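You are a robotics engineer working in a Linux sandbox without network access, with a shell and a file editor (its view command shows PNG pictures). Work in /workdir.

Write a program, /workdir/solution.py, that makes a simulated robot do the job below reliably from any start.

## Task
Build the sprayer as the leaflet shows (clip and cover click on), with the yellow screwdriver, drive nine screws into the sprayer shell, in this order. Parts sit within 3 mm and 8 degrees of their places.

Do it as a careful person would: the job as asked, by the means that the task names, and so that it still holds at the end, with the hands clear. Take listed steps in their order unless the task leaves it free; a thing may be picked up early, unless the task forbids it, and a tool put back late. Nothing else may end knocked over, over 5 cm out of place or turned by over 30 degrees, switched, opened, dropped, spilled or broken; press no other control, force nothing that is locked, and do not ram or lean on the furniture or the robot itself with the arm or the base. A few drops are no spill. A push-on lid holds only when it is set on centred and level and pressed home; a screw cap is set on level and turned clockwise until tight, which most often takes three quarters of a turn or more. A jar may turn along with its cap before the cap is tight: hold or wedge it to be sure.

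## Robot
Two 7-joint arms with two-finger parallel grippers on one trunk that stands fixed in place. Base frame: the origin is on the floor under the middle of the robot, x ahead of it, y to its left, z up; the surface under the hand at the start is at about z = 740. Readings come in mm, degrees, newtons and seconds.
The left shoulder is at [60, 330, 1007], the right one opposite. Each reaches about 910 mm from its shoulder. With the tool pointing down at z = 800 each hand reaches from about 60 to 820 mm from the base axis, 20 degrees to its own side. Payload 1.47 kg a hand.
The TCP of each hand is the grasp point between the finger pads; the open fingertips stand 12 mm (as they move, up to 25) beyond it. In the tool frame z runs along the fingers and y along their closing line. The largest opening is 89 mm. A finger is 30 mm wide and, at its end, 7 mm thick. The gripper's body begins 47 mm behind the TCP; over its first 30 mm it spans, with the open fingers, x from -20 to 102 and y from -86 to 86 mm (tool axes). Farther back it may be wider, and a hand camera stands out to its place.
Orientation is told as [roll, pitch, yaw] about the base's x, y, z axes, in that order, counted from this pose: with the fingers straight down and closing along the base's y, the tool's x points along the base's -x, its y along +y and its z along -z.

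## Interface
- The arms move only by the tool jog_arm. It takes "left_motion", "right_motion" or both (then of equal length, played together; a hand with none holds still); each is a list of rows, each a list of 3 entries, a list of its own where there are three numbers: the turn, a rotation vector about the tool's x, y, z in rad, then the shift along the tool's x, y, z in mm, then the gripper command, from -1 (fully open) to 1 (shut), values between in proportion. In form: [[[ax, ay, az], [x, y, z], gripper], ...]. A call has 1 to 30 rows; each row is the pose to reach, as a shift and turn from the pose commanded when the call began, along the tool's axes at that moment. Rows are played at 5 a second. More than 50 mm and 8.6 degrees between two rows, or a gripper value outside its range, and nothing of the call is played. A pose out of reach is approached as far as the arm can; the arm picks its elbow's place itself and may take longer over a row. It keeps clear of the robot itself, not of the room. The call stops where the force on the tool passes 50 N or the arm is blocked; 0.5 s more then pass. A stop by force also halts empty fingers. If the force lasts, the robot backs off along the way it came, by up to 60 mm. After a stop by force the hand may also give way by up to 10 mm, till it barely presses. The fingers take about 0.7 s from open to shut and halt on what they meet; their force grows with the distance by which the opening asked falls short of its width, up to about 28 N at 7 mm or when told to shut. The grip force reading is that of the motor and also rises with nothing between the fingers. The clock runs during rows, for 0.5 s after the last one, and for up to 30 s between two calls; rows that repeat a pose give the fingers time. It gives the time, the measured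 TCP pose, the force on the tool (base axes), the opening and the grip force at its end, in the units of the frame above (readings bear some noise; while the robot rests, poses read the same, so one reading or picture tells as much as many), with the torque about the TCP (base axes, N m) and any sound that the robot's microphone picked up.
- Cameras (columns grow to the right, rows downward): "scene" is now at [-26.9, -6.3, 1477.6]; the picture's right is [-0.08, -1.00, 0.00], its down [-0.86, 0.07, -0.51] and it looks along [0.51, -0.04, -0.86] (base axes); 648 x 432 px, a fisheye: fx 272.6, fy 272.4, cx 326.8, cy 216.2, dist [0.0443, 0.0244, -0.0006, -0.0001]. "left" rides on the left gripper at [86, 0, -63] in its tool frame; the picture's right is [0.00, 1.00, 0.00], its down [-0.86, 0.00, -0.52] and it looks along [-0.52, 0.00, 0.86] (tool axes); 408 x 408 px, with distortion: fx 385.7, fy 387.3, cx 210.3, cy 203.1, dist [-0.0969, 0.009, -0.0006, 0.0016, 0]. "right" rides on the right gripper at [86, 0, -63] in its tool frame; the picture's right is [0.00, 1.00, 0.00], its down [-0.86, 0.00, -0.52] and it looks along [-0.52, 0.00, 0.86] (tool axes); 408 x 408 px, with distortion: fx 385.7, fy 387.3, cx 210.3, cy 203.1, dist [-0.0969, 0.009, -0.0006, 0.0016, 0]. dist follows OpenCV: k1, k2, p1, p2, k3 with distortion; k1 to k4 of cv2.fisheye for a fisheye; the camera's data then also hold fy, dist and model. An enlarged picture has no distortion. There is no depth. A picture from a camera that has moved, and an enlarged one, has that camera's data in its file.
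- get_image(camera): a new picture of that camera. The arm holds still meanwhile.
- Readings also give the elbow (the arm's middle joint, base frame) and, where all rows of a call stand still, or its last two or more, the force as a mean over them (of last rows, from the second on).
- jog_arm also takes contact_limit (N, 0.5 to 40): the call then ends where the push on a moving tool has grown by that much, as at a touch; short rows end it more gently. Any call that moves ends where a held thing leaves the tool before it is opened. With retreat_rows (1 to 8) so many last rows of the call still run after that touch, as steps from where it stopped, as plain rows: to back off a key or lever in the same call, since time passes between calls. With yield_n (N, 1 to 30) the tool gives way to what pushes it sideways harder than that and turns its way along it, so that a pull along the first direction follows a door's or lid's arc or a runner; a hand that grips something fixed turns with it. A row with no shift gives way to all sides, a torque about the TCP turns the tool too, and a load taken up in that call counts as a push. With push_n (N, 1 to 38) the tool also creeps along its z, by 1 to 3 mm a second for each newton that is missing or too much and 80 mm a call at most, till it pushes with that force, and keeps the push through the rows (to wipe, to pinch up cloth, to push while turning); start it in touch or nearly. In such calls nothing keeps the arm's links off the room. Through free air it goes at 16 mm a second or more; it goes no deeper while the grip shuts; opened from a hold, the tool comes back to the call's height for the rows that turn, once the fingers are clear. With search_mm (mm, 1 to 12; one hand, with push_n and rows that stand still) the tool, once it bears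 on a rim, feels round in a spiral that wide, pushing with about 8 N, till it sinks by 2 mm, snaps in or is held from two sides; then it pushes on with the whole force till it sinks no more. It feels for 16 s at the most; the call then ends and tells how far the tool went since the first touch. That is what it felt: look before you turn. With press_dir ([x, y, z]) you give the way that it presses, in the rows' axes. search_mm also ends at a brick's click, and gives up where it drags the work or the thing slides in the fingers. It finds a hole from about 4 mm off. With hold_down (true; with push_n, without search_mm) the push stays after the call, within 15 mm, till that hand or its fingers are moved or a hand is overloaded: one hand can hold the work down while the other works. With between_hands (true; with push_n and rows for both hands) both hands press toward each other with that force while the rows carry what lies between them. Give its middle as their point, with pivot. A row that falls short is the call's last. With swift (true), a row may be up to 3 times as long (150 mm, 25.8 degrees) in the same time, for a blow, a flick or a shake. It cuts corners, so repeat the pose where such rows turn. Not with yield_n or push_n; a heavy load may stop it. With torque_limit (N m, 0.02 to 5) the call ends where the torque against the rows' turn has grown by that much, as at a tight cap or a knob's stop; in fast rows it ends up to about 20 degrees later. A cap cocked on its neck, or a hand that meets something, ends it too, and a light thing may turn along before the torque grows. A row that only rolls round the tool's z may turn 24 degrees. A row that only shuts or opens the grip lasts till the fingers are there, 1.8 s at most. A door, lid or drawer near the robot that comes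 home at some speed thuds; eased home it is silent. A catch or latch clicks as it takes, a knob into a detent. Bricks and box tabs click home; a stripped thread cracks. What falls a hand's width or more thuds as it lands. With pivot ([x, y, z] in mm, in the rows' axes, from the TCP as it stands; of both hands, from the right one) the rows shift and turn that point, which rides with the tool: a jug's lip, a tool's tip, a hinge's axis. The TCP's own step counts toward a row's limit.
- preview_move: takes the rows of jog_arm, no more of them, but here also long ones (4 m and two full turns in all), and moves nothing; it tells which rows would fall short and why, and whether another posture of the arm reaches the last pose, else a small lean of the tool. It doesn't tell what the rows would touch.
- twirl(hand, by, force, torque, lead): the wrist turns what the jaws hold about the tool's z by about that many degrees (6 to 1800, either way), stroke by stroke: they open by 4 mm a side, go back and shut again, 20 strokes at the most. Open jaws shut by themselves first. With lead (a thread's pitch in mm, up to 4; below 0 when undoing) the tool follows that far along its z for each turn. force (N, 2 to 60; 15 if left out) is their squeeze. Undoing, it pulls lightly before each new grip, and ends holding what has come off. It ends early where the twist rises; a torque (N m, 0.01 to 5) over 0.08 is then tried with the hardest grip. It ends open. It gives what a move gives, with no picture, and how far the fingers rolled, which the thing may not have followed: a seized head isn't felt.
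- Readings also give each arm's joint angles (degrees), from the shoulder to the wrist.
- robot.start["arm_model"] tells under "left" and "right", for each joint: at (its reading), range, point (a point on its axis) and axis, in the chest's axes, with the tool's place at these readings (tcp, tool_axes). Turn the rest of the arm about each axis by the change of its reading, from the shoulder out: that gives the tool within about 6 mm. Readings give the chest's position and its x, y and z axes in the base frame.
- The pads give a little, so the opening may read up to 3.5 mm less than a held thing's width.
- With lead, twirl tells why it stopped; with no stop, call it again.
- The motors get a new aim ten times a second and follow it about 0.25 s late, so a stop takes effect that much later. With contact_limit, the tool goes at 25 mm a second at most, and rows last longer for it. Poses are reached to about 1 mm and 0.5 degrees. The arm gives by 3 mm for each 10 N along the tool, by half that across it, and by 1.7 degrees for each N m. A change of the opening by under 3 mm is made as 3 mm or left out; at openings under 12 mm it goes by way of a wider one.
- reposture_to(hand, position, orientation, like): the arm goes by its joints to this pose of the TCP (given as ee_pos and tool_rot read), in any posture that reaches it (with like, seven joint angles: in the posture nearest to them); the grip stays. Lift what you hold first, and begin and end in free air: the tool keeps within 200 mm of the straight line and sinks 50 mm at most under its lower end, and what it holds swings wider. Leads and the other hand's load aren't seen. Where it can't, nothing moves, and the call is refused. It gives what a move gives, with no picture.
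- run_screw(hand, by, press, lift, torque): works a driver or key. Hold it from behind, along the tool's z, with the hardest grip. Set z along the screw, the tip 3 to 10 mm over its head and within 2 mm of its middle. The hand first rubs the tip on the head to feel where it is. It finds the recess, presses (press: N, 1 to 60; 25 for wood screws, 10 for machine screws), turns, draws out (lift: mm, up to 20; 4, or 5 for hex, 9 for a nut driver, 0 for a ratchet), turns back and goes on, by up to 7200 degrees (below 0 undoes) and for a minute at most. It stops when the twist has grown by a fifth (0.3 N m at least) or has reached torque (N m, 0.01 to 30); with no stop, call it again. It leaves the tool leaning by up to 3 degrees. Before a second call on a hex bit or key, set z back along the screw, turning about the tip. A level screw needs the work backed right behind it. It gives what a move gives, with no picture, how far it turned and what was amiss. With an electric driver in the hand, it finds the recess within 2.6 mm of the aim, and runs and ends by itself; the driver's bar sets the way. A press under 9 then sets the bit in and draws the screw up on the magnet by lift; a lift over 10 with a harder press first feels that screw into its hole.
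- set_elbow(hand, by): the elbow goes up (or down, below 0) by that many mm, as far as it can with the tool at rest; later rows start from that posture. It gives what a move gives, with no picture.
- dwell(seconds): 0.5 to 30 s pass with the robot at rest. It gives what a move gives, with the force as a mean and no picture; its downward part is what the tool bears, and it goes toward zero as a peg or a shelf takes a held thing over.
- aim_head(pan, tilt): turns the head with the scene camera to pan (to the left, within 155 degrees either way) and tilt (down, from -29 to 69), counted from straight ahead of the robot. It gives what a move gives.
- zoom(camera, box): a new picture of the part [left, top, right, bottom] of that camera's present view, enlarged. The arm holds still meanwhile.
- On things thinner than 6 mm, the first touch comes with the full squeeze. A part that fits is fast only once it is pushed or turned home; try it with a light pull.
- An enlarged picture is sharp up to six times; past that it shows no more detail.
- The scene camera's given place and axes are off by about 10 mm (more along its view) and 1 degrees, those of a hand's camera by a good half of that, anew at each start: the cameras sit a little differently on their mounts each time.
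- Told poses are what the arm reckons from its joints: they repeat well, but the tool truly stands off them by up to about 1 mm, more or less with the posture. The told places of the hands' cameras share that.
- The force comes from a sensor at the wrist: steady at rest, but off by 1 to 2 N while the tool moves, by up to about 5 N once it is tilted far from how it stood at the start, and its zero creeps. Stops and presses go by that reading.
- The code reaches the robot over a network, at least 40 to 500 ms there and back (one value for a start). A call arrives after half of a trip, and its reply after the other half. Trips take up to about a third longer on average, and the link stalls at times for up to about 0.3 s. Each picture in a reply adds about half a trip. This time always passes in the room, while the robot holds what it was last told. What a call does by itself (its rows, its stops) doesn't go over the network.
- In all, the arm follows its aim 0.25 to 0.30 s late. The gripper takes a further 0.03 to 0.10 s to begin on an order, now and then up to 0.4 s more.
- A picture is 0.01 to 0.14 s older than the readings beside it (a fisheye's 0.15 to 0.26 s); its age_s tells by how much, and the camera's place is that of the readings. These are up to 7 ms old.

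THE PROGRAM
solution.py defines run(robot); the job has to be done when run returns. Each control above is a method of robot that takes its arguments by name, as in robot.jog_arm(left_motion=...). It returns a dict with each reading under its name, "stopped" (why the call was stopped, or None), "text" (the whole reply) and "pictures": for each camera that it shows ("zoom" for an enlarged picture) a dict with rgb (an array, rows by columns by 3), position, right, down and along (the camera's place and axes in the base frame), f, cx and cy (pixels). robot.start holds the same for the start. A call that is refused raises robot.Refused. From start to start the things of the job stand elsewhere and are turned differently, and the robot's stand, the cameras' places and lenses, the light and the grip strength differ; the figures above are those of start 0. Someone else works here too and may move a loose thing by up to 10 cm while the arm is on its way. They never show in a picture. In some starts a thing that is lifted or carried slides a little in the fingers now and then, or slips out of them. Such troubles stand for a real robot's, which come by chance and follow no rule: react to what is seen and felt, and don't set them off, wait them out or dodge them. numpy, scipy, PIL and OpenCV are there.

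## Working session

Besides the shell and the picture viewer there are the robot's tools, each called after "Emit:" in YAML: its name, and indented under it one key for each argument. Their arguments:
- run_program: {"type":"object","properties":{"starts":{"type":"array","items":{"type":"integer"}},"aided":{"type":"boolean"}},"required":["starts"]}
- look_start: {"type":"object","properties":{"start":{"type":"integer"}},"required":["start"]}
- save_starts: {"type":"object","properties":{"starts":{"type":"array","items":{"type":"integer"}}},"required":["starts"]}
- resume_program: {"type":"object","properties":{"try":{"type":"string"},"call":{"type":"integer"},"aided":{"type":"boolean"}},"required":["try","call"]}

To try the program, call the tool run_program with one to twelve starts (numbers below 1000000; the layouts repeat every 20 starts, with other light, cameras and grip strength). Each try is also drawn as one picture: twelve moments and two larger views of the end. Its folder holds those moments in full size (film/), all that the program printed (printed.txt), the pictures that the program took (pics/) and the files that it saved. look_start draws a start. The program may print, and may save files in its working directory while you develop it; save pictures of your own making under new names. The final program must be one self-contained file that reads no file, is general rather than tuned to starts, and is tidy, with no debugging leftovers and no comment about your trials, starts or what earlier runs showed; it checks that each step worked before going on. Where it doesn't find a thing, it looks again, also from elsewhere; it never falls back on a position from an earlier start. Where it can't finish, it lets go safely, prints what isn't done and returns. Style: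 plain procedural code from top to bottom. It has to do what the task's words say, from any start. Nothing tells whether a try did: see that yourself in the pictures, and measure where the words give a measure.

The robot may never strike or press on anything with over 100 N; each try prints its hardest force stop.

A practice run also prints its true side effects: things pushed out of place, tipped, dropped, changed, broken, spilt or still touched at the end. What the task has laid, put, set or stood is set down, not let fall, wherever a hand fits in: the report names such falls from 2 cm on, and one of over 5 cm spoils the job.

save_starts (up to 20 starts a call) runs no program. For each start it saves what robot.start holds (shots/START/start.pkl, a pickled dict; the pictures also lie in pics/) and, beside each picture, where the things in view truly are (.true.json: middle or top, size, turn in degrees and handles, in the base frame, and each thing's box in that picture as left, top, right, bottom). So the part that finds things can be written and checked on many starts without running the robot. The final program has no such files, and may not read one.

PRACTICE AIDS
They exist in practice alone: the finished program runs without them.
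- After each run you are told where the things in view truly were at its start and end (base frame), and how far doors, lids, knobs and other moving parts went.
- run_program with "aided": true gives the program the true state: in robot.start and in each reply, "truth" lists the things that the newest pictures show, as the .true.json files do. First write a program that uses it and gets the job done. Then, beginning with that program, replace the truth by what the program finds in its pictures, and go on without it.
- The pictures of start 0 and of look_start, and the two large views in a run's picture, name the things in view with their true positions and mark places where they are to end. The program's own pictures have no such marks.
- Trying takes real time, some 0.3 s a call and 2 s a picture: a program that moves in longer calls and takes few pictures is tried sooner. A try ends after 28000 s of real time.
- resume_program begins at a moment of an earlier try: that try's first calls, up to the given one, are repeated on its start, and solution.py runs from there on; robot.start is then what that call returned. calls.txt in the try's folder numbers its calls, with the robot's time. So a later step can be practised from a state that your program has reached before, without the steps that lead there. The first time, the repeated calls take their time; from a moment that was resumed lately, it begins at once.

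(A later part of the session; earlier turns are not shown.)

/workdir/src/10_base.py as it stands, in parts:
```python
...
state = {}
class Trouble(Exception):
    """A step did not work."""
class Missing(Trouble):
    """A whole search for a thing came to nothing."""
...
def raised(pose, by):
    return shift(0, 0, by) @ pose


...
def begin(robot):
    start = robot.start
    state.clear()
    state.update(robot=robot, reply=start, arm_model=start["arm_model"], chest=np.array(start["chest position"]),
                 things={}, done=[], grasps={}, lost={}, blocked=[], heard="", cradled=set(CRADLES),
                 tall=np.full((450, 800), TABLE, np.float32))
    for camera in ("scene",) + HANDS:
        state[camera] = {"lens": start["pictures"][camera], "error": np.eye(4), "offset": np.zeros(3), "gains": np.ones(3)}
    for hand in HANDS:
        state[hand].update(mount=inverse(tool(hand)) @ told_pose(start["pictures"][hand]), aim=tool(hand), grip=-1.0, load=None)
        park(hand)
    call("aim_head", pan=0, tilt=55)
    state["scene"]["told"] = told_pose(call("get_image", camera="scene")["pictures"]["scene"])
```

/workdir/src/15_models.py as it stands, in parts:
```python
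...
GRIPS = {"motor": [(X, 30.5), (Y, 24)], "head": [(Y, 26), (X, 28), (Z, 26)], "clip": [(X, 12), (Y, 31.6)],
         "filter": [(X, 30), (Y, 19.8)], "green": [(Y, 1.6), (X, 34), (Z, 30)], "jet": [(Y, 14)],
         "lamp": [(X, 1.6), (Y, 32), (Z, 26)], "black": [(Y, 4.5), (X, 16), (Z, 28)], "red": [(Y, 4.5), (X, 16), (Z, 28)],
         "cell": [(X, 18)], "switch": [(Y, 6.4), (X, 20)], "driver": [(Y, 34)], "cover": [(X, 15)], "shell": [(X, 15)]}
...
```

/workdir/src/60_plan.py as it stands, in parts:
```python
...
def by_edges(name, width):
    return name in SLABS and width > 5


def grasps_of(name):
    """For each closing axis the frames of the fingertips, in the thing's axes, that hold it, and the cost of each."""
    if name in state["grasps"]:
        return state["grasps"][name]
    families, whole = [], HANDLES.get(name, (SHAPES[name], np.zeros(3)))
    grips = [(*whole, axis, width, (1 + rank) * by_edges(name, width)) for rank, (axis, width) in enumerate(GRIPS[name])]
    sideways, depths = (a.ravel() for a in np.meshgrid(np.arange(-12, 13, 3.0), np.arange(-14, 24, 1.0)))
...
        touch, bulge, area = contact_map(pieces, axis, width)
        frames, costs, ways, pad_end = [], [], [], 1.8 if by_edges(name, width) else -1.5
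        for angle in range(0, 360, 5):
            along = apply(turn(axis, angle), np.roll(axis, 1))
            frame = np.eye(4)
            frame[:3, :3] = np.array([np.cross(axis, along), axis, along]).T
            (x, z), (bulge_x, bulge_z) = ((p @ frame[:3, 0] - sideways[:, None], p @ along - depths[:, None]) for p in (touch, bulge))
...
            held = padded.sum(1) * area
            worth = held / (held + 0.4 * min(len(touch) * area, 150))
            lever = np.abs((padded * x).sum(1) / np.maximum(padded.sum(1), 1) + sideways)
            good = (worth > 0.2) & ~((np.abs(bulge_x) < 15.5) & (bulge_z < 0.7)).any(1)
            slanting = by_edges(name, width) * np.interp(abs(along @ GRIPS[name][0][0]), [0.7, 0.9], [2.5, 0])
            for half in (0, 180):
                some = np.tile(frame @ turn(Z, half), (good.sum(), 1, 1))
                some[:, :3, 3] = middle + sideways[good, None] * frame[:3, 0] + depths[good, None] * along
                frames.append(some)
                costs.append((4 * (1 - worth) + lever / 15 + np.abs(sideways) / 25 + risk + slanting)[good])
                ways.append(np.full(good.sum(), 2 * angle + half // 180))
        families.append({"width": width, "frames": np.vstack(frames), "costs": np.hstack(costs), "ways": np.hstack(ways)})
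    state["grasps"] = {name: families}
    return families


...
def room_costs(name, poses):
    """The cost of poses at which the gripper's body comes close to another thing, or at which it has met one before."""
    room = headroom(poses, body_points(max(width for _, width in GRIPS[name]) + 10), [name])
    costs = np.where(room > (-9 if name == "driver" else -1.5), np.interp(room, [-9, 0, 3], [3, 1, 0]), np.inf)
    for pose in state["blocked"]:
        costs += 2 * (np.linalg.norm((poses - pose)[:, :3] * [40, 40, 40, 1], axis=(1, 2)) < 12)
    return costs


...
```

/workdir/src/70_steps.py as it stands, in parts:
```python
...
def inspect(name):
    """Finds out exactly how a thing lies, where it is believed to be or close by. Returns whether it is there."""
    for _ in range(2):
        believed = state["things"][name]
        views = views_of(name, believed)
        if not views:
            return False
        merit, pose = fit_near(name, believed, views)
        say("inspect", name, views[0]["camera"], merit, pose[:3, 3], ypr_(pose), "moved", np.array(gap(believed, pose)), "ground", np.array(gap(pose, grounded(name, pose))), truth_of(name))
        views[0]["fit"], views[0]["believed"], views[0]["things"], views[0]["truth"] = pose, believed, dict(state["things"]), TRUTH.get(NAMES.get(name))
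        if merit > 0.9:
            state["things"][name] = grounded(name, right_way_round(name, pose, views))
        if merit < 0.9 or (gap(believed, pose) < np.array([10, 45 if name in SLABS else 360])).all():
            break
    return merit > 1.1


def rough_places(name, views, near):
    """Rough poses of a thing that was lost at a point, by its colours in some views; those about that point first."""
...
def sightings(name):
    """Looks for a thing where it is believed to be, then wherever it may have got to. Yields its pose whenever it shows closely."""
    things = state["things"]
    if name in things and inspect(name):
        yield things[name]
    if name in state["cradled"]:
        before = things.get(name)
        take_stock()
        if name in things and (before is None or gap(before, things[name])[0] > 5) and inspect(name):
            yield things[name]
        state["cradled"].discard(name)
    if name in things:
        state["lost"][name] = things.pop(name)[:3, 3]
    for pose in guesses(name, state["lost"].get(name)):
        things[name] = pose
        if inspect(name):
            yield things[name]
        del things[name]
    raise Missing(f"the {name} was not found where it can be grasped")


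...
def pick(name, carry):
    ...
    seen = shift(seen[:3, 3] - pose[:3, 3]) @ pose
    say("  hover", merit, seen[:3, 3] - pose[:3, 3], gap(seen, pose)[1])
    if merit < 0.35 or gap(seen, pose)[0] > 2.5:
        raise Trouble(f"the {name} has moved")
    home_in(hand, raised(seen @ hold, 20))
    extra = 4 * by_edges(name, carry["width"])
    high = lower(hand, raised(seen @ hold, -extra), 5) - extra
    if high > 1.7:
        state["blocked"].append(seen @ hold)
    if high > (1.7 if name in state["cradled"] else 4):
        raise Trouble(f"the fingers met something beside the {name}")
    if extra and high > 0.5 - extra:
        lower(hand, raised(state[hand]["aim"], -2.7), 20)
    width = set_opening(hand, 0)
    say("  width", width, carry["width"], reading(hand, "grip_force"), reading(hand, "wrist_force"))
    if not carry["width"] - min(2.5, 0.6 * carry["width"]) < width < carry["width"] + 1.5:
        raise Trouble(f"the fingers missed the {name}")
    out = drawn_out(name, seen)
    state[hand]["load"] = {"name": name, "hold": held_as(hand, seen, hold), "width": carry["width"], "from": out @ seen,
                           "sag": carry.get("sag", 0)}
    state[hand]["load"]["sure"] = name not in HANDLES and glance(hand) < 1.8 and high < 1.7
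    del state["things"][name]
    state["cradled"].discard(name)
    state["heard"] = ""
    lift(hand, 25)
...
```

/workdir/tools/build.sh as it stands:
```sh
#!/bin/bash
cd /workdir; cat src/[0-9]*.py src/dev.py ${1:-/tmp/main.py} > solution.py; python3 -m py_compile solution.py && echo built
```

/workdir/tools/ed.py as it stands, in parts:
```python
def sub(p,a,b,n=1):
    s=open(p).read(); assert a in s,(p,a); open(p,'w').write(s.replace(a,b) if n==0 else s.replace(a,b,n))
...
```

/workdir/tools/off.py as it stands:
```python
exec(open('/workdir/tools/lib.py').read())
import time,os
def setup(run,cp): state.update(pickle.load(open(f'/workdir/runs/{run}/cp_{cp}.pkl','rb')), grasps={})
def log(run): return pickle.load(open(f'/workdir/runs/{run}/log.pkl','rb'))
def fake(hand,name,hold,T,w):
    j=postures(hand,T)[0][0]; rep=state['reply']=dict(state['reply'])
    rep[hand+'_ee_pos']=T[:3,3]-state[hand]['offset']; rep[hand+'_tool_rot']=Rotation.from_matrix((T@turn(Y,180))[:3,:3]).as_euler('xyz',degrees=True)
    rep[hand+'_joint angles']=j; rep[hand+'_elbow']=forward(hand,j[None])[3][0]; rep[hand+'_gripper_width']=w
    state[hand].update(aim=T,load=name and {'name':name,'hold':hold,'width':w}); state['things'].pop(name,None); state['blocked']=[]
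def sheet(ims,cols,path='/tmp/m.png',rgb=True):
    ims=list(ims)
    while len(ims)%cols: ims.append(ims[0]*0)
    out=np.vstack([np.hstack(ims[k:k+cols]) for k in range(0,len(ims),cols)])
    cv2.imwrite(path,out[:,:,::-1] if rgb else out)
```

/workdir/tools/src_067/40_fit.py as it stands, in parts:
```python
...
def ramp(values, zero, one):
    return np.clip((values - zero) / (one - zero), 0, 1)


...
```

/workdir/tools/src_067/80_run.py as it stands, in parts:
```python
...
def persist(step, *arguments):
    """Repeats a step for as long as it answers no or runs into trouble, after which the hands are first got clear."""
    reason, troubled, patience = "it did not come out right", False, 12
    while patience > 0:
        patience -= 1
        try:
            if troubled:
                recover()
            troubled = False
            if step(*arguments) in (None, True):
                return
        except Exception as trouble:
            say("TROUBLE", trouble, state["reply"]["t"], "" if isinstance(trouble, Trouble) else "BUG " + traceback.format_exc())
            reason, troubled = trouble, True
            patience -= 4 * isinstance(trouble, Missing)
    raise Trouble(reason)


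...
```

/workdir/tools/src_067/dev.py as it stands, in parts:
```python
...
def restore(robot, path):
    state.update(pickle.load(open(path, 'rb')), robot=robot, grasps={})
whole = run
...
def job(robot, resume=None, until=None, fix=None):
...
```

```bash
cd /workdir; for r in runs/071_*; do echo $r; grep -E "=== (CASE|RESULT)|^ plan|TROUBLE|placed|  width" $r/out.txt | sed -E 's/hold \[.*goal/goal/; s/ \[[-0-9., ]*\]$//' | cut -c1-110 | awk '/placed/{printf " p%s:%s", $3,$4; next} /  width/{printf " w%s", $2; next} {printf "\n%s", $0}' | cut -c1-200; echo; done
```

```text
runs/071_start511
 w1.5
=== CASE green board 172.9
TROUBLE the green was not found where it can be grasped 501.3 
TROUBLE the green was not found where it can be grasped 827.2 
TROUBLE the green was not found where it can be grasped 1187.6 
=== RESULT failed green board the green was not found where it can be grasped 1187.6 w1.5
=== CASE lamp board 1256.7
 plan lamp left False 8.7 32 0.0 goal [440.03, 161.04, 761.01] w31.9 p0:0.88
 plan lamp right True 0.8 1.6 0.0 goal [563.25, -139.85, 781.15] w1.5 p0:-0.5
=== RESULT ok lamp board 1405.3 w1.5
=== RESULT failed lamp bench the right hand was stopped as it rose 1436.5

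runs/071_start512
 w1.6
=== CASE green board 119.7
 plan green right False 11.82 30 0.0 goal [537.78, 134.21, 765.0] w30.0 p0:-0.14
 plan green right True 4.28 1.6 0.0 goal [562.41, -96.9, 777.35] w1.6 p0:-0.35
=== RESULT ok green board 260.8 w1.6
=== CASE green bench 308.3
 plan green right False 12.15 30 0.0 goal [537.78, 134.21, 765.0] w30.0 p0:-0.85
 plan green right True 4.32 1.6 0.0 goal [562.41, -96.9, 777.35] w1.6 p0:-0.56
=== RESULT ok green bench 481.3 w1.6
=== CASE lamp board 518.9
 plan lamp left False 13.59 26 0.0 goal [470.66, 133.7, 764.01] w6.8
TROUBLE the fingers missed the lamp 554.4 
 plan lamp left False 13.58 26 0.0 goal [470.66, 133.7, 764.01] w0.0
TROUBLE the fingers missed the lamp 583.6 
 plan lamp left False 11.77 32 0.0 goal [326.0, -48.0, 741.8]
TROUBLE the fingers met something beside the lamp 619.6 
 plan lamp left False 11.85 32 0.0 goal [326.0, -48.0, 741.8]
TROUBLE the fingers met something beside the lamp 651.0 
 plan lamp right False 13.22 32 0.0 goal [326.0, -48.0, 741.8] w6.0
TROUBLE the fingers missed the lamp 684.7 
 plan lamp right False 13.24 32 0.0 goal [326.0, -48.0, 741.8] w32.0 p0:-0.13
 plan lamp left False 9.23 32 0.0 goal [470.66, 133.7, 761.01] w0.0
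TROUBLE the fingers missed the lamp 760.1 
 plan lamp left False 9.71 32 0.0 goal [470.66, 133.7, 761.01] w32.0 p0:-2.19
 plan lamp right True 0.79 1.6 0.0 goal [562.35, -189.5, 781.15] w1.6 p0:11.32 p1:-0.99
=== RESULT ok lamp board 875.9 w1.6
=== CASE lamp bench 908.4
 plan lamp right False 11.93 32 0.0 goal [470.66, 133.7, 761.01] w32.0 p0:-1.84
 plan lamp right True 0.79 1.6 0.0 goal [562.35, -189.5, 781.15] w1.6 p0:0.01
=== RESULT ok lamp bench 1068.0

runs/071_start513
 w1.5
=== CASE green board 126.9
 plan green right False 7.87 34 0.0 goal [482.39, 44.03, 763.0] w34.5 p0:1.68 p1:1.2
 plan green right True 1.25 1.6 0.0 goal [513.01, -147.45, 777.35] w1.5 p0:0.71
=== RESULT ok green board 304.7 w1.5
=== CASE green bench 344.6
 plan green left False 12.94 30 0.0 goal [482.39, 44.03, 765.0] w30.0 p0:-0.51
 plan green right True 4.21 1.6 0.0 goal [513.01, -147.45, 777.35] w1.5 p0:0.0
=== RESULT ok green bench 488.9 w1.5
=== CASE lamp board 523.3
 plan lamp left False 12.54 26 0.0 goal [415.37, 40.24, 764.0] w25.5 p0:-0.14
 plan lamp right True 4.82 1.6 0.0 goal [513.16, -240.05, 781.15] w1.5 p0:-1.17
=== RESULT ok lamp board 643.8 w1.5
=== CASE lamp bench 680.5
 plan lamp left False 9.26 32 0.0 goal [415.37, 40.24, 761.01] w32.0 p0:1.26
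 plan lamp right True 0.81 1.6 0.0 goal [513.16, -240.05, 781.15] w1.5 p0:0.23
=== RESULT ok lamp bench 797.3

runs/071_start515
 w1.5
=== CASE green board 132.2
 plan green left False 11.24 30 0.0 goal [491.88, 100.02, 765.0] w30.0 p0:1.03
 plan green left True 4.53 1.6 0.0 goal [512.8, -147.65, 777.35] w1.5 p0:-0.11
=== RESULT ok green board 264.8 w1.5
=== CASE green bench 318.3
 plan green left False 13.28 34 0.0 goal [286.0, -32.0, 740.8] w34.0 p0:0.2
 plan green left False 10.66 34 0.0 goal [491.88, 100.02, 763.0] w34.0 p0:0.29
 plan green right True 1.4 1.6 0.0 goal [512.8, -147.65, 777.35] w1.5 p0:5.79 p1:0.14
=== RESULT ok green bench 579.3 w1.5
=== CASE lamp board 614.2
 plan lamp left False 13.45 26 0.0 goal [428.94, 76.72, 764.01] w25.2
TROUBLE the left hand was stopped as it rose 647.8 
 plan lamp left False 13.39 32 0.0 goal [286.0, -32.0, 740.8] w7.5
TROUBLE the fingers missed the lamp 696.2 
 plan lamp right False 10.12 32 0.0 goal [428.94, 76.72, 761.01] w7.2
TROUBLE the fingers missed the lamp 730.5 
 plan lamp left False 13.38 32 0.0 goal [286.0, -32.0, 740.8] w31.2 p0:0.25
 plan lamp right False 9.94 32 0.0 goal [428.94, 76.72, 761.01] w31.5
TROUBLE the right hand was stopped on its way: stopped in row 5 (right hand): the held thing left the tool; th
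 plan lamp right False 9.94 32 0.0 goal [428.94, 76.72, 761.01] w32.0
TROUBLE the right hand was stopped as it rose 868.0 
 plan lamp right False 10.59 32 0.0 goal [428.94, 76.72, 761.01] w32.0
TROUBLE the right hand was stopped on its way: stopped in row 9 (right hand): the held thing left the tool; th
 plan lamp right False 11.65 32 0.0 goal [428.94, 76.72, 761.01] w31.5
TROUBLE the right hand was stopped on its way: stopped in row 6 (right hand): the held thing left the tool; th
 plan lamp right False 13.54 26 0.0 goal [428.94, 76.72, 764.01] w26.0 p0:-1.4
 plan lamp left True 4.33 1.6 0.0 goal [512.96, -240.25, 781.15] w1.5 p0:0.1
=== RESULT ok lamp board 1048.3
=== RESULT failed lamp bench the fingers met something beside the lamp 1083.7

runs/071_start516
 w1.6
=== CASE green board 128.3
 plan green left False 13.92 34 0.0 goal [326.0, -120.0, 740.8] w34.0 p0:0.12
 plan green left False 10.9 34 0.0 goal [533.29, 98.86, 763.0] w34.0 p0:-0.17
 plan green left True 1.59 1.6 0.0 goal [562.68, -97.98, 777.35] w1.6 p0:-1.17
=== RESULT ok green board 352.1 w1.6
=== CASE green bench 410.4
 plan green right False 12.54 34 0.0 goal [533.29, 98.86, 763.0] w34.0 p0:0.23
 plan green right True 1.66 1.6 0.0 goal [562.68, -97.98, 777.35] w1.6 p0:-1.3
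=== RESULT ok green bench 556.1 w1.6
=== CASE lamp board 580.7
 plan lamp left False 10.09 32 0.0 goal [466.28, 102.69, 761.01] w0.0
TROUBLE the fingers missed the lamp 619.9 
 plan lamp left False 10.09 32 0.0 goal [466.28, 102.69, 761.01] w0.0
TROUBLE the fingers missed the lamp 651.3 
 plan lamp left False 10.09 32 0.0 goal [466.28, 102.69, 761.01] w0.0
TROUBLE the fingers missed the lamp 680.3 
 plan lamp left False 10.09 32 0.0 goal [466.28, 102.69, 761.01] w0.0
TROUBLE the fingers missed the lamp 712.7 
 plan lamp left False 10.09 32 0.0 goal [466.28, 102.69, 761.01] w0.0
TROUBLE the fingers missed the lamp 748.1 
 plan lamp left False 10.09 32 0.0 goal [466.28, 102.69, 761.01]
TROUBLE the lamp has moved 772.8 
 plan lamp left False 10.09 32 0.0 goal [466.28, 102.69, 761.01] w0.0
TROUBLE the fingers missed the lamp 810.9 
 plan lamp left False 10.09 32 0.0 goal [466.28, 102.69, 761.01] w0.0
TROUBLE the fingers missed the lamp 841.9 
 plan lamp left False 10.09 32 0.0 goal [466.28, 102.69, 761.01] w0.0
TROUBLE the fingers missed the lamp 871.8 
 plan lamp left False 10.09 32 0.0 goal [466.28, 102.69, 761.01] w0.0
TROUBLE the fingers missed the lamp 905.7 
 plan lamp left False 10.09 32 0.0 goal [466.28, 102.69, 761.01] w0.0
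TROUBLE the fingers missed the lamp 936.2 
 plan lamp left False 10.09 32 0.0 goal [466.28, 102.69, 761.01] w0.0
TROUBLE the fingers missed the lamp 968.0 
=== RESULT failed lamp board the fingers missed the lamp 968.0

runs/071_start518
 w1.6
=== RESULT failed green board the right arm cannot get there 163.1 p0:-0.1 w1.6
=== CASE lamp board 219.1
 plan lamp left False 13.79 26 0.0 goal [568.44, 95.88, 764.01] w26.0 p0:1.86 p1:3.27 p2:2.87 p3:3.87 p4:3.77 p5:2.67 p6:2.87 p7:2.47 p8:2.85 p9:1.45
 plan lamp left False 6.78 1.6 0.0 goal [568.44, 95.88, 761.01] w1.6 p0:-0.27
 plan lamp right True 0.81 1.6 0.0 goal [663.49, -189.84, 781.15] w1.6 p0:-0.25
=== RESULT ok lamp board 537.9 w1.6
=== RESULT failed lamp bench the right hand was stopped as it rose 555.0
```

```bash
cd /workdir; grep -A32 "CASE green board" runs/071_start511/out.txt | grep -v -E "reposture|->" | cut -c1-200; echo; grep -A28 "CASE lamp board" runs/071_start516/out.txt | grep -v -E "reposture|->" | cut -c1-220;  grep -E "^inspect|CASE" runs/071_start512/out.txt runs/071_start515/out.txt | grep -E "CASE|76[0-9]\.[0-9]*\]" | cut -c15-130
```

```text
=== CASE green board 172.9
  spots green scene [[529.3, 157.0, 754.07]] near [507.67, 153.57, 770.0]
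   tumbled 0.21 against 0.98
inspect green left 0.98 [539.07, 158.93, 746.1] [-151.16, -1.22, -89.15] moved [12.76, 160.4] ground [0.77, 1.48] 
   tumbled 0.64 against 1.05
inspect green left 1.05 [539.28, 158.78, 747.14] [-150.9, -1.03, -89.73] moved [0.37, 1.1] ground [0.27, 1.07] 
  spots green left [[542.93, 165.37, 754.07]] near [507.67, 153.57, 770.0]
   tumbled 1.09 against 0.38
inspect green left 1.04 [539.27, 158.86, 747.1] [-151.16, -0.99, -89.36] moved [10.22, 160.29] ground [0.23, 1.18] 
   tumbled 1.04 against 1.04
inspect green left 1.04 [539.44, 158.77, 747.02] [-151.1, -0.98, -89.4] moved [0.25, 1.15] ground [0.15, 1.15] 
found green 1.32 [539.24, 158.96, 746.78]
found green 1.42 [539.06, 158.88, 746.87]
   tumbled 0.65 against 1.03
inspect green left 1.03 [539.25, 158.82, 746.9] [-151.15, -1.0, -89.42] moved [0.21, 0.75] ground [0.03, 1.15] 
   tumbled 1.04 against 1.04
inspect green left 1.04 [539.28, 158.8, 747.02] [-151.15, -0.97, -89.43] moved [0.29, 0.94] ground [0.15, 1.12] 
  spots green scene [[529.3, 157.0, 754.07]] near [503.23, -49.46, 771.65]
   tumbled 0.16 against 0.95
inspect green left 0.95 [539.31, 158.94, 746.68] [-151.23, -0.93, -89.38] moved [12.6, 160.29] ground [0.19, 1.12] 
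   tumbled 1.07 against 1.08
inspect green left 1.08 [539.36, 158.81, 747.22] [-151.07, -1.04, -89.45] moved [0.38, 1.19] ground [0.35, 1.18] 
  spots green left [[544.84, 165.56, 754.07]] near [503.23, -49.46, 771.65]
   tumbled 1.12 against 0.63
inspect green left 1.07 [539.18, 158.91, 746.94] [-150.7, -1.13, -89.81] moved [11.27, 160.15] ground [0.07, 1.15] 
   tumbled 0.63 against 1.05
inspect green left 1.05 [539.31, 158.8, 747.09] [-151.02, -1.1, -89.5] moved [0.28, 1.24] ground [0.22, 1.2] 
found green 1.3 [539.26, 158.97, 746.75]
found green 1.43 [539.05, 158.89, 746.88]
   tumbled 1.07 against 1.08
inspect green left 1.08 [539.18, 158.83, 747.08] [-151.08, -1.11, -89.43] moved [0.24, 0.69] ground [0.21, 1.25] 

=== CASE lamp board 580.7
  spots lamp scene [[477.1, 142.42, 754.08]] near [459.17, 111.57, 770.0]
inspect lamp left 1.83 [481.38, 148.79, 747.08] [7.25, -89.69, 146.24] moved [10.39, 161.26] ground [0.2, 0.31] 
inspect lamp left 1.84 [481.04, 149.15, 746.21] [-170.52, -89.79, -36.02] moved [0.83, 0.22] ground [0.67, 0.21] 
 plan lamp left False 10.09 32 0.0 hold [27.1, 0.0, 18.82] [-0.77, 0.0, -0.64] tool z [-0.58, 0.29, -0.77] goal [466.28, 102.69, 761.01] [-0.0, 0.0, 1.0]
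  hover 1.84 [1.9, -1.56, -0.0] 0.0
    home [-0.7, 0.7, -0.33] 0.12
   lower 5 True off [0.1, 0.1, 3.43] F [-0.1, -0.5, 1.8]
   lower 20 False off [0.08, 0.13, 2.66] F [-2.3, 0.1, 8.0]
  width 0.0 32 22.2 [0.6, -1.2, 7.7]
TROUBLE the fingers missed the lamp 619.9 
inspect lamp left 1.65 [480.97, 148.94, 746.7] [40.64, -89.48, 112.77] moved [0.29, 0.52] ground [0.18, 0.52] 
 plan lamp left False 10.09 32 0.0 hold [27.1, 0.0, 18.82] [-0.77, 0.0, -0.64] tool z [-0.57, 0.29, -0.77] goal [466.28, 102.69, 761.01] [-0.0, 0.0, 1.0]
  hover 1.84 [1.59, -1.07, -0.0] 0.0
    home [-0.59, -0.04, -0.53] 0.25
   lower 5 True off [-0.41, -0.16, 3.33] F [-0.2, -0.9, 2.3]
   lower 20 False off [-0.33, -0.06, 2.55] F [-2.2, 0.0, 8.2]
  width 0.0 32 22.3 [1.2, -1.7, 7.1]
TROUBLE the fingers missed the lamp 651.3 
inspect lamp left 1.71 [481.24, 149.09, 746.5] [-68.49, -89.83, -138.03] moved [0.49, 0.19] ground [0.38, 0.17] 
 plan lamp left False 10.09 32 0.0 hold [27.1, 0.0, 18.82] [-0.77, 0.0, -0.64] tool z [-0.58, 0.29, -0.77] goal [466.28, 102.69, 761.01] [-0.0, 0.0, 1.0]
  hover 1.85 [1.34, -1.23, -0.0] 0.0
    home [0.14, 0.27, 0.37] 0.23
   lower 5 True off [-0.34, 0.23, 3.43] F [0.0, -0.7, 2.4]
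   lower 20 False off [-0.23, 0.34, 2.59] F [-2.1, -0.1, 8.4]
  width 0.0 32 22.6 [0.6, -2.6, 7.2]
TROUBLE the fingers missed the lamp 680.3 
512/out.txt:inspect green left 1.83 [537.96, 134.04, 762.76] [-92.71, -0.15, -0.08] moved [0.33, 0.31] ground [0.32,
512/out.txt:=== CASE green board 119.7
512/out.txt:inspect green right 1.18 [538.38, 133.85, 765.89] [-45.72, -89.53, 133.47] moved [1.07, 1.01] ground [0.
512/out.txt:=== CASE green bench 308.3
512/out.txt:inspect green left 1.48 [538.81, 134.43, 765.11] [-1.42, -89.41, 88.99] moved [1.6, 0.88] ground [0.0, 0
512/out.txt:inspect lamp left 1.78 [470.79, 134.02, 760.79] [-92.89, 0.16, -0.29] moved [0.41, 0.33] ground [0.29, 0
512/out.txt:=== CASE lamp board 518.9
512/out.txt:=== CASE lamp bench 908.4
515/out.txt:inspect green left 1.75 [492.53, 99.83, 763.19] [-73.38, -0.19, 0.31] moved [0.72, 0.48] ground [0.14, 0
515/out.txt:=== CASE green board 132.2
515/out.txt:inspect green right 1.5 [493.49, 99.86, 764.69] [-162.82, 85.93, 91.77] moved [1.52, 4.75] ground [0.0, 
515/out.txt:=== CASE green bench 318.3
515/out.txt:inspect green left 1.53 [493.65, 100.67, 763.4] [106.97, 0.01, 4.42] moved [1.38, 4.52] ground [0.0, 0.0
515/out.txt:inspect lamp left 1.72 [429.25, 76.71, 761.11] [-73.07, 0.12, 0.12] moved [0.34, 0.19] ground [0.06, 0.1
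515/out.txt:=== CASE lamp board 614.2
515/out.txt:inspect lamp left 1.89 [429.89, 76.9, 762.44] [106.64, -0.08, -90.15] moved [1.38, 0.39] ground [0.0, 0.
```

```bash
cd /workdir; cat > /tmp/t4.py <<'E'
exec(open('/workdir/tools/off.py').read())
ims=[]
for run,name,k in (('071_start511','green',slice(2,4)),('071_start516','lamp',slice(-6,-3))):
    L=[v for v in log(run) if v.get('tag')==name and 'rgb' in v]
    if name=='green': L=[v for v in L if v['pose'][2,3]>0]; L=L[5:7]+L[9:10]
    else: L=L[k]
    for v in L: ims.append(cv2.resize(v['rgb'],(400,400)))
sheet(ims,3)
E
python /tmp/t4.py; sed -n 62,179p src/40_fit.py; grep -n "def merit_of" -A12 src/*.py
```

```text
    keep = ((depth[0] - 1) * np.linalg.norm(ray, axis=1) > -0.3) & step
    return eye + ray[keep], across[keep], colour[1:, keep]


def edge_offsets(view, points, across, colours, reach):
    """How far across, in mm, the picture's best edge lies from each point, and how well it suits."""
    scale = scale_at(view, points.mean(0))
    pace = max(1 / scale, reach / 12)
    count = int(np.ceil(reach / pace)) + 3
    offsets = np.arange(-count, count + 1) * pace
    pixels = project(view, points[:, None] + offsets[:, None] * across[:, None]).astype(np.float32)
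    smooth = cv2.GaussianBlur(view["rgb"].astype(np.float32), (0, 0), max(0.8, 0.6 * pace * scale))
    profile = cv2.remap(smooth, pixels[..., 0], pixels[..., 1], cv2.INTER_LINEAR, borderMode=cv2.BORDER_REPLICATE)
    slope = np.linalg.norm(profile[:, 3:-1] - profile[:, 1:-3], axis=2)
    change = np.zeros_like(slope)
    for colour in set(colours.ravel()) - {"", "other"}:
        like = likeness(profile, colour)
        change += (like[:, :-4] - like[:, 4:]) * ((colours[0] == colour) * 1 - (colours[1] == colour))[:, None]
    suit = slope / (slope + 18) * np.clip(0.45 + 0.8 * change, 0.1, 1)
    crest = (slope[:, 1:-1] >= slope[:, :-2]) & (slope[:, 1:-1] >= slope[:, 2:])
    best = (suit[:, 1:-1] * crest * np.exp(-(offsets[3:-3] / reach) ** 2)).argmax(1) + 1
    rows = np.arange(len(best))
    before, top, after = (slope[rows, best + k] for k in (-1, 0, 1))
    fine = np.clip(0.5 * (after - before) / np.maximum(2 * top - before - after, 1e-3), -0.5, 0.5)
    return offsets[best + 2] + fine * pace, suit[rows, best] * crest[rows, best - 1]


WIDE = np.array([4, 3, 2, 1.4, 1, 0.7, 0.7])


def refine(pieces, pose, views, freedom, others=(), reaches=WIDE[1:], axes=np.eye(4)):
    """Draws a model's edges onto those of the views. The freedom gives degrees and mm along the given axes.

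    Returns the pose and the share of the edges that the pictures bear out.
    """
    spread = np.concatenate([np.radians(freedom[:3]), freedom[3:]])
    frame = axes[:3, :3]
    start, values, share = pose, np.zeros(6), 0.0
    for reach in reaches:
        rows, found = [], []
        for view in views:
            points, across, colours = outline(pieces, pose, view, list(others) + fingers_in(view))
            if len(points) > 3:
                rows.append(np.hstack([np.cross(points - pose[:3, 3], across) @ frame, across @ frame]) * spread)
                found.append(edge_offsets(view, points, across, colours, reach))
        if not rows:
            return pose, 0.0
        rows, (offset, suit) = np.vstack(rows), np.hstack(found)
        step = np.zeros(6)
        for _ in range(4):
            weight = 4 * suit / (1 + ((offset - rows @ step) / (0.3 * reach)) ** 2)
            step = np.linalg.solve(rows.T * weight @ rows + np.eye(6), rows.T * weight @ offset - values)
        values += step
        pose = shift(start[:3, 3] + frame @ (values * spread)[3:]) @ turn(frame @ (values * spread)[:3]) @ shift(-start[:3, 3]) @ start
        share = np.mean((np.abs(offset - rows @ step) < 0.6 * reach) * ramp(suit, 0.08, 0.2))
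    return pose, share


def marks_offset(name, view, pose):
    """By how much the screw holes of the shell or the cover show off their places in a view; zero where too few are made out."""
    radius = HOLE_RADII[name]
    line = np.linspace(-1, 1, 13) * (radius + 1.4)
    disc = np.array([(x, y, 0) for x in line for y in line if np.hypot(x, y) < radius + 1.39])
    pattern = ramp(np.linalg.norm(disc, axis=1), radius - 0.5, radius + 0.5)
    pattern = (pattern - pattern.mean()) / np.linalg.norm(pattern - pattern.mean())
    line = np.arange(-4, 4.1, 0.25)
    offsets = np.stack(np.meshgrid(line, line, line[8:-8:4]), -1).reshape(-1, 3) @ view["pose"][:3, :3].T
    votes, marks = -0.01 * (offsets ** 2).sum(1), apply(pose, MARKS[name])
    for mark in marks[in_sight(view, marks)]:
        pixels = project(view, mark + offsets[:, None] + disc).astype(np.float32)
        seen = cv2.remap(grey(view), pixels[..., 0], pixels[..., 1], cv2.INTER_CUBIC)
        seen -= seen.mean(1, keepdims=True)
        votes += np.maximum(seen @ pattern / (np.linalg.norm(seen, axis=1) + 10), 0) ** 2
    say("   anchor", view["camera"], votes.max(), offsets[votes.argmax()])
    return offsets[votes.argmax()] * (votes.max() > 1.25)


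def find_wells(view, point):
    """Pixels of the dark spots in a view that are of a well's size at the distance of the point."""
    scale = scale_at(view, point)
    image = cv2.GaussianBlur(grey(view), (0, 0), 0.7)
    ground = cv2.morphologyEx(image, cv2.MORPH_CLOSE, cv2.getStructuringElement(cv2.MORPH_ELLIPSE, (2 * int(5 * scale) + 1,) * 2))
    _, _, boxes, middles = cv2.connectedComponentsWithStats(((image < 0.68 * ground) & (ground > 60)).astype(np.uint8))
    area = boxes[:, 4] / scale ** 2
    return middles[(area > 12) & (area < 60) & (boxes[:, 2:4].max(1) < 11 * scale) & (boxes[:, 4] > 0.45 * boxes[:, 2] * boxes[:, 3])]


def find_marks(name, view, point):
    """Pixels in a view that may be screw holes of the shell or the cover, near a point."""
    return find_wells(view, point) if name == "cover" else find_holes(view, point[2], 1.0, 2.2, 0.65)


def fit_marks(name, pose, views, freedom):
    """Fits the shell or the cover, from a few mm off, to its screw holes. Returns the merit, 2 at best, and the pose."""
    spread, marks = np.concatenate([np.radians(freedom[:3]), freedom[3:]]), MARKS[name]
    outward = np.column_stack([np.zeros(9), (name == "cover") * (marks[:, 1] > 30) * (marks[:, 1] - 60) / 28, np.ones(9)])
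    spots = []
    for view in views:
        towards = apply(inverse(pose), view["pose"][:3, 3]) - marks
        facing = (outward * towards).sum(1) > 0.4 * np.linalg.norm(outward, axis=1) * np.linalg.norm(towards, axis=1)
        shown = marks[facing & in_sight(view, apply(pose, marks))]
        pixels = find_marks(name, view, apply(pose, shown.mean(0))) if len(shown) else []
        spots += [(view, mark, pixels) for mark in shown if len(pixels)]

    def misses(values):
        out = []
        for view, mark, pixels in spots:
            point = apply(pose @ nudge(values * spread), mark)
            offsets = (pixels - project(view, point)) / scale_at(view, point)
            out.append(offsets[np.linalg.norm(offsets, axis=1).argmin()])
        return np.array(out).reshape(-1, 2)

    values = np.zeros(6)
    for scale in (freedom[4], 1.5, 0.5):
        values = least_squares(lambda v: np.append(misses(v), 0.2 * v), values, loss="cauchy", f_scale=scale).x
    met = {(*mark, *view["pose"][:3, 3].round(-1)) for (view, mark, _), miss in zip(spots, misses(values)) if np.linalg.norm(miss) < 0.9}
    eyes = {tuple(view["pose"][:3, 3].round(-1)) for view in views}
    return min(len(met) / (2.5 * len(eyes)), 2), pose @ nudge(values * spread)
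src/50_bench.py:210:def merit_of(name, pose, views, freedom, reaches):
src/50_bench.py-211-    """Fits a thing to the views from a pose. Returns the merit, 2 at the very best, and the fitted pose."""
src/50_bench.py-212-    others = neighbours(name, pose)
src/50_bench.py-213-    pose, share = refine(SHAPES[name], pose, views, np.array(freedom, float), others, reaches)
src/50_bench.py-214-    lowest = min(apply(pose, corners_of(SHAPES[name])), key=lambda corner: corner[2])
src/50_bench.py-215-    sunk = min(support_level(pose[:3, 3]), support_level(lowest)) - lowest[2]
src/50_bench.py-216-    return share + judge(name, pose, views, others) - 0.1 * max(0, sunk - 1.5), unrolled(name, pose)
src/50_bench.py-217-
src/50_bench.py-218-
src/50_bench.py-219-def best_fit(name, views, point, reach, lies, level=None):
src/50_bench.py-220-    """The merit and the pose of a thing that lies near a point in one of the given ways."""
src/50_bench.py-221-    level = support_level(point) if level is None else level
src/50_bench.py-222-    tries = []
```

View /tmp/m.png

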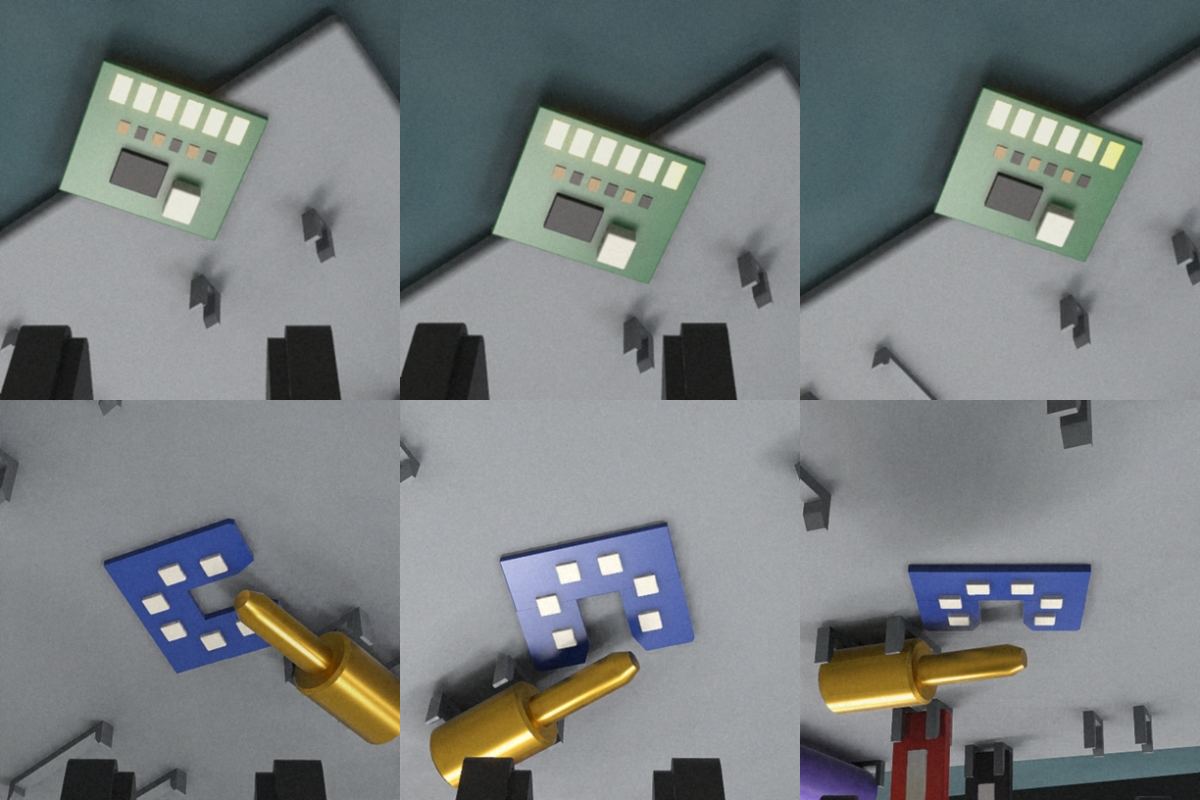

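```bash
cd /workdir; python - <<'E'
exec(open('/workdir/tools/ed.py').read())
sub('src/60_plan.py','''        frames, costs, ways, pad_end = [], [], [], 1.8 if by_edges(name, width) else -1.5
''','''        frames, costs, ways, edges = [], [], [], by_edges(name, width)
        pad_end = 1.8 if edges else -1.5
''')
sub('src/60_plan.py','slanting = by_edges(name, width) * np.interp(abs(along @ GRIPS[name][0][0]), [0.7, 0.9], [2.5, 0])',
 'shaky = edges * (np.interp(abs(along @ GRIPS[name][0][0]), [0.7, 0.9], [2.5, 0]) + 3 * ramp(lever, 5, 11))')
sub('src/60_plan.py','+ risk + slanting)','+ risk + shaky)')
sub('src/60_plan.py','or at which it has met one before.','or at which it has failed before.')
sub('src/70_steps.py','''        raise Trouble(f"the fingers missed the {name}")''','''        state["blocked"].append(seen @ hold)
        raise Trouble(f"the fingers missed the {name}")''')
sub('src/70_steps.py','raised(state[hand]["aim"], -2.7), 20)','raised(state[hand]["aim"], -3.5), 20)')
sub('src/70_steps.py','''    """Finds out exactly how a thing lies, where it is believed to be or close by. Returns whether it is there."""''',
'''    """Finds out exactly how a thing lies, where it is believed to be or close by. Returns whether it is there.

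    Glare can wash out a thing's colour, so a poorer likeness will do once a whole search for it has failed.
    """''')
sub('src/70_steps.py','''    return merit > 1.1


def rough_places''','''    return merit > (0.95 if name in state["missing"] else 1.1)


def rough_places''')
sub('src/70_steps.py','''    raise Missing(f"the''','''    state["missing"].add(name)
    raise Missing(f"the''')
sub('src/10_base.py','lost={}, blocked=[]','lost={}, missing=set(), blocked=[]')
sub('src/80_run.py','False, 12','False, 16')
sub('src/80_run.py','patience -= 4 * isinstance','patience -= 5 * isinstance')
sub('src/dev.py',"robot=robot, grasps={})","robot=robot, grasps={}, missing=set())")
E
grep -n "def ramp" -A3 src/*.py; sed -n 1,50p src/60_plan.py; python /tmp/t1.py
cat > /tmp/main2.py <<'E'
def run(robot):
    def fix():
        state["things"].pop("clip"); state["lost"]["clip"] = np.array([489., 74, 800])
    job(robot, '/workdir/runs/064_start509/cp_clip.pkl', until="clip", fix=fix)
E
tools/build.sh /tmp/main2.py
```

```text
src/40_fit.py:12:def ramp(values, zero, one):
src/40_fit.py-13-    return np.clip((values - zero) / (one - zero), 0, 1)
src/40_fit.py-14-
src/40_fit.py-15-


# ---------------------------------------------------------------- choosing a grasp

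def contact_map(pieces, axis, width):
    """Points of a thing's middle plane where both pads would touch it, and where something stands out between them."""
    size = np.abs(corners_of(pieces)).max() + 2
    line = np.arange(-size, size, 0.7)
    first, second = np.eye(3)[axis == 0]
    points = (line[:, None, None] * first + line[None, :, None] * second).reshape(-1, 3)
    half = np.array([1e4 * (1 - cast([(pieces, np.eye(4))], side * 1e4 * axis, points - side * 1e4 * axis)[0]) for side in (-1, 1)])
    return points[(np.abs(half - width / 2) < 0.01 * width + 0.02).all(0)], points[(half > width / 2 + 1.2).any(0)], 0.7 ** 2


def by_edges(name, width):
    return name in SLABS and width > 5


def grasps_of(name):
    """For each closing axis the frames of the fingertips, in the thing's axes, that hold it, and the cost of each."""
    if name in state["grasps"]:
        return state["grasps"][name]
    families, whole = [], HANDLES.get(name, (SHAPES[name], np.zeros(3)))
    grips = [(*whole, axis, width, (1 + rank) * by_edges(name, width)) for rank, (axis, width) in enumerate(GRIPS[name])]
    sideways, depths = (a.ravel() for a in np.meshgrid(np.arange(-12, 13, 3.0), np.arange(-14, 24, 1.0)))
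    for pieces, middle, axis, width, risk in grips + PINCHES.get(name, []):
        touch, bulge, area = contact_map(pieces, axis, width)
        frames, costs, ways, edges = [], [], [], by_edges(name, width)
        pad_end = 1.8 if edges else -1.5
        for angle in range(0, 360, 5):
            along = apply(turn(axis, angle), np.roll(axis, 1))
            frame = np.eye(4)
            frame[:3, :3] = np.array([np.cross(axis, along), axis, along]).T
            (x, z), (bulge_x, bulge_z) = ((p @ frame[:3, 0] - sideways[:, None], p @ along - depths[:, None]) for p in (touch, bulge))
            padded = (np.abs(x) < 14.5) & (z < pad_end) & (z > -38) & (np.abs(x) + z < 13 + pad_end)
            held = padded.sum(1) * area
            worth = held / (held + 0.4 * min(len(touch) * area, 150))
            lever = np.abs((padded * x).sum(1) / np.maximum(padded.sum(1), 1) + sideways)
            good = (worth > 0.2) & ~((np.abs(bulge_x) < 15.5) & (bulge_z < 0.7)).any(1)
            shaky = edges * (np.interp(abs(along @ GRIPS[name][0][0]), [0.7, 0.9], [2.5, 0]) + 3 * ramp(lever, 5, 11))
            for half in (0, 180):
                some = np.tile(frame @ turn(Z, half), (good.sum(), 1, 1))
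                some[:, :3, 3] = middle + sideways[good, None] * frame[:3, 0] + depths[good, None] * along
                frames.append(some)
                costs.append((4 * (1 - worth) + lever / 15 + np.abs(sideways) / 25 + risk + shaky)[good])
                ways.append(np.full(good.sum(), 2 * angle + half // 180))
        families.append({"width": width, "frames": np.vstack(frames), "costs": np.hstack(costs), "ways": np.hstack(ways)})
    state["grasps"] = {name: families}
    return families

   right False 12.3 3.2 lean 37.0 5.0 tip [ -1.3  14.2 -12.2] goal [326.  48. 746.] [1. 0. 0.]
5.738244295120239
   right False 12.42 3.2 lean 35.0 0.0 tip [ -1.4  14.2 -12. ] goal [326.  48. 746.] [1. 0. 0.]
5.379915237426758
   left False 10.7 32 lean 35.0 55.0 tip [ 7.4  0.  -2.1] goal [569.  96. 761.] [-0.  0.  1.]
   left False 9.88 32 lean 35.0 55.0 tip [ 7.4  0.  -2.1] goal [569.  96. 761.] [-0.  0.  1.]
   left False 10.04 32 lean 35.0 55.0 tip [ 7.4  0.  -2.1] goal [569.  96. 761.] [-0.  0.  1.]
   left False 12.38 32 lean 0.0 0.0 tip [0.9 0.  0. ] goal [426.   0. 741.] [1. 0. 0.]
   right False 11.42 32 lean 65.0 25.0 tip [12.3  0.   5.1] goal [569.  96. 761.] [ 0. -0.  1.]
   left False 12.33 32 lean 40.0 50.0 tip [7.9 0.  2.8] goal [569.  96. 761.] [-0.  0.  1.]
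   right False 12.38 32 lean 0.0 0.0 tip [0.9 0.  0. ] goal [426.   0. 741.] [1. 0. 0.]
   left False 9.9 32 lean 35.0 55.0 tip [ 7.4  0.  -2.1] goal [569.  96. 761.] [-0.  0.  1.]
   left False 12.88 32 lean 30.0 60.0 tip [6.6 0.  0.3] goal [569.  96. 761.] [-0.  0.  1.]
   left False 13.37 32 lean 0.0 0.0 tip [ 0.9  0.  -9. ] goal [426.   0. 741.] [1. 0. 0.]
   left False 13.59 26 lean 0.0 0.0 tip [ 1.2 -0.   0. ] goal [426.   0. 741.] [1. 0. 0.]
   left False 12.38 32 lean 0.0 0.0 tip [0.9 0.  0. ] goal [426.   0. 741.] [1. 0. 0.]
8.342973709106445
   right False 11.51 34 lean 60.0 30.0 tip [  0.  -11.7   2.2] goal [635. 108. 763.] [ 0. -0.  1.]
   right False 11.36 34 lean 65.0 25.0 tip [  0.  -12.3   5. ] goal [635. 108. 763.] [ 0. -0.  1.]
   right False 15.08 34 lean 2.0 2.0 tip [ 0.  -2.2  0.4] goal [410. 120. 744.] [ 0.   1.  -0.2]
   right False 12.57 34 lean 62.0 40.0 tip [ 0.   8.  -4.5] goal [635. 108. 763.] [-0.  0.  1.]
   left False 14.84 30 lean 0.0 0.0 tip [-0. -1.  0.] goal [426.   0. 741.] [ 0. -1.  0.]
   left False 13.73 34 lean 0.0 0.0 tip [ 0.  -0.7  0. ] goal [426.   0. 741.] [ 0. -1.  0.]
   left False 15.11 34 lean 2.0 2.0 tip [ 0.  -2.2  0.4] goal [ 426. -120.  744.] [ 0.   1.  -0.2]
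   left False 21.59 34 lean 18.0 18.0 tip [  0.   -1.  -13.3] goal [426.   0. 744.] [ 0.   1.  -0.2]
built
```

Emit:
resume_program:
  try: "063_start509"
  call: 219

```text
start 509: the program ran to its end; ended at 457 s after 87 calls; force stops 0; side effects: none; picture: runs/072_start509/film.png
truly, at the start (base frame, mm): pump motor middle [493.0, 348.0, 760.0], turned -97.0 degrees; pump head middle [366.0, 0.0, 753.0], turned -64.0 degrees; green circuit board middle [499.0, 212.0, 763.0], turned -86.0 degrees; line filter middle [426.0, 343.0, 758.0], turned -97.0 degrees; brass jet middle [430.0, 273.0, 755.0], turned 94.0 degrees; blue lamp board middle [434.0, 204.0, 761.0], turned -86.0 degrees; red contact middle [381.0, 295.0, 762.0], turned -86.0 degrees; black contact middle [331.0, 291.0, 762.0], turned -86.0 degrees; sprayer cell middle [351.0, 349.0, 757.0], turned -86.0 degrees; teal micro switch middle [648.0, 247.0, 750.0], turned -145.0 degrees; orange motor clip middle [339.0, 432.0, 746.0], turned -60.0 degrees; sprayer cover middle [439.0, -255.0, 753.0], turned -178.0 degrees; yellow screwdriver middle [674.0, -54.0, 757.0], turned -23.0 degrees; sprayer shell middle [503.0, 0.0, 771.0], turned -90.0 degrees; grey parts board middle [419.0, 275.0, 749.0], turned -86.0 degrees
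truly, at the end (base frame, mm): pump motor middle [564.0, 77.0, 778.0], turned -78.0 degrees; pump head middle [564.0, 42.0, 778.0], turned -90.0 degrees; green circuit board middle [499.0, 212.0, 763.0], turned -86.0 degrees; line filter middle [426.0, 343.0, 758.0], turned -65.0 degrees; brass jet middle [430.0, 273.0, 755.0], turned 93.0 degrees; blue lamp board middle [434.0, 204.0, 761.0], turned -86.0 degrees; red contact middle [381.0, 295.0, 762.0], turned -86.0 degrees; black contact middle [331.0, 291.0, 762.0], turned -86.0 degrees; sprayer cell middle [351.0, 349.0, 757.0], turned -86.0 degrees; teal micro switch middle [648.0, 247.0, 750.0], turned -145.0 degrees; orange motor clip middle [564.0, 77.0, 784.0], turned -89.0 degrees; sprayer cover middle [439.0, -255.0, 753.0], turned -178.0 degrees; yellow screwdriver middle [674.0, -54.0, 757.0], turned -23.0 degrees; sprayer shell middle [504.0, 0.0, 771.0], turned -90.0 degrees; grey parts board middle [419.0, 275.0, 749.0], turned -86.0 degrees
```

```bash
cd /workdir && python tools/final.py && cp solution.py tools/final_073.py && wc solution.py && ls runs | tail -5
```

```text
unused globals: []
long lines: [] lines: 2424
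  2424  16083 122147 solution.py
071_start513
071_start515
071_start516
071_start518
072_start509
```

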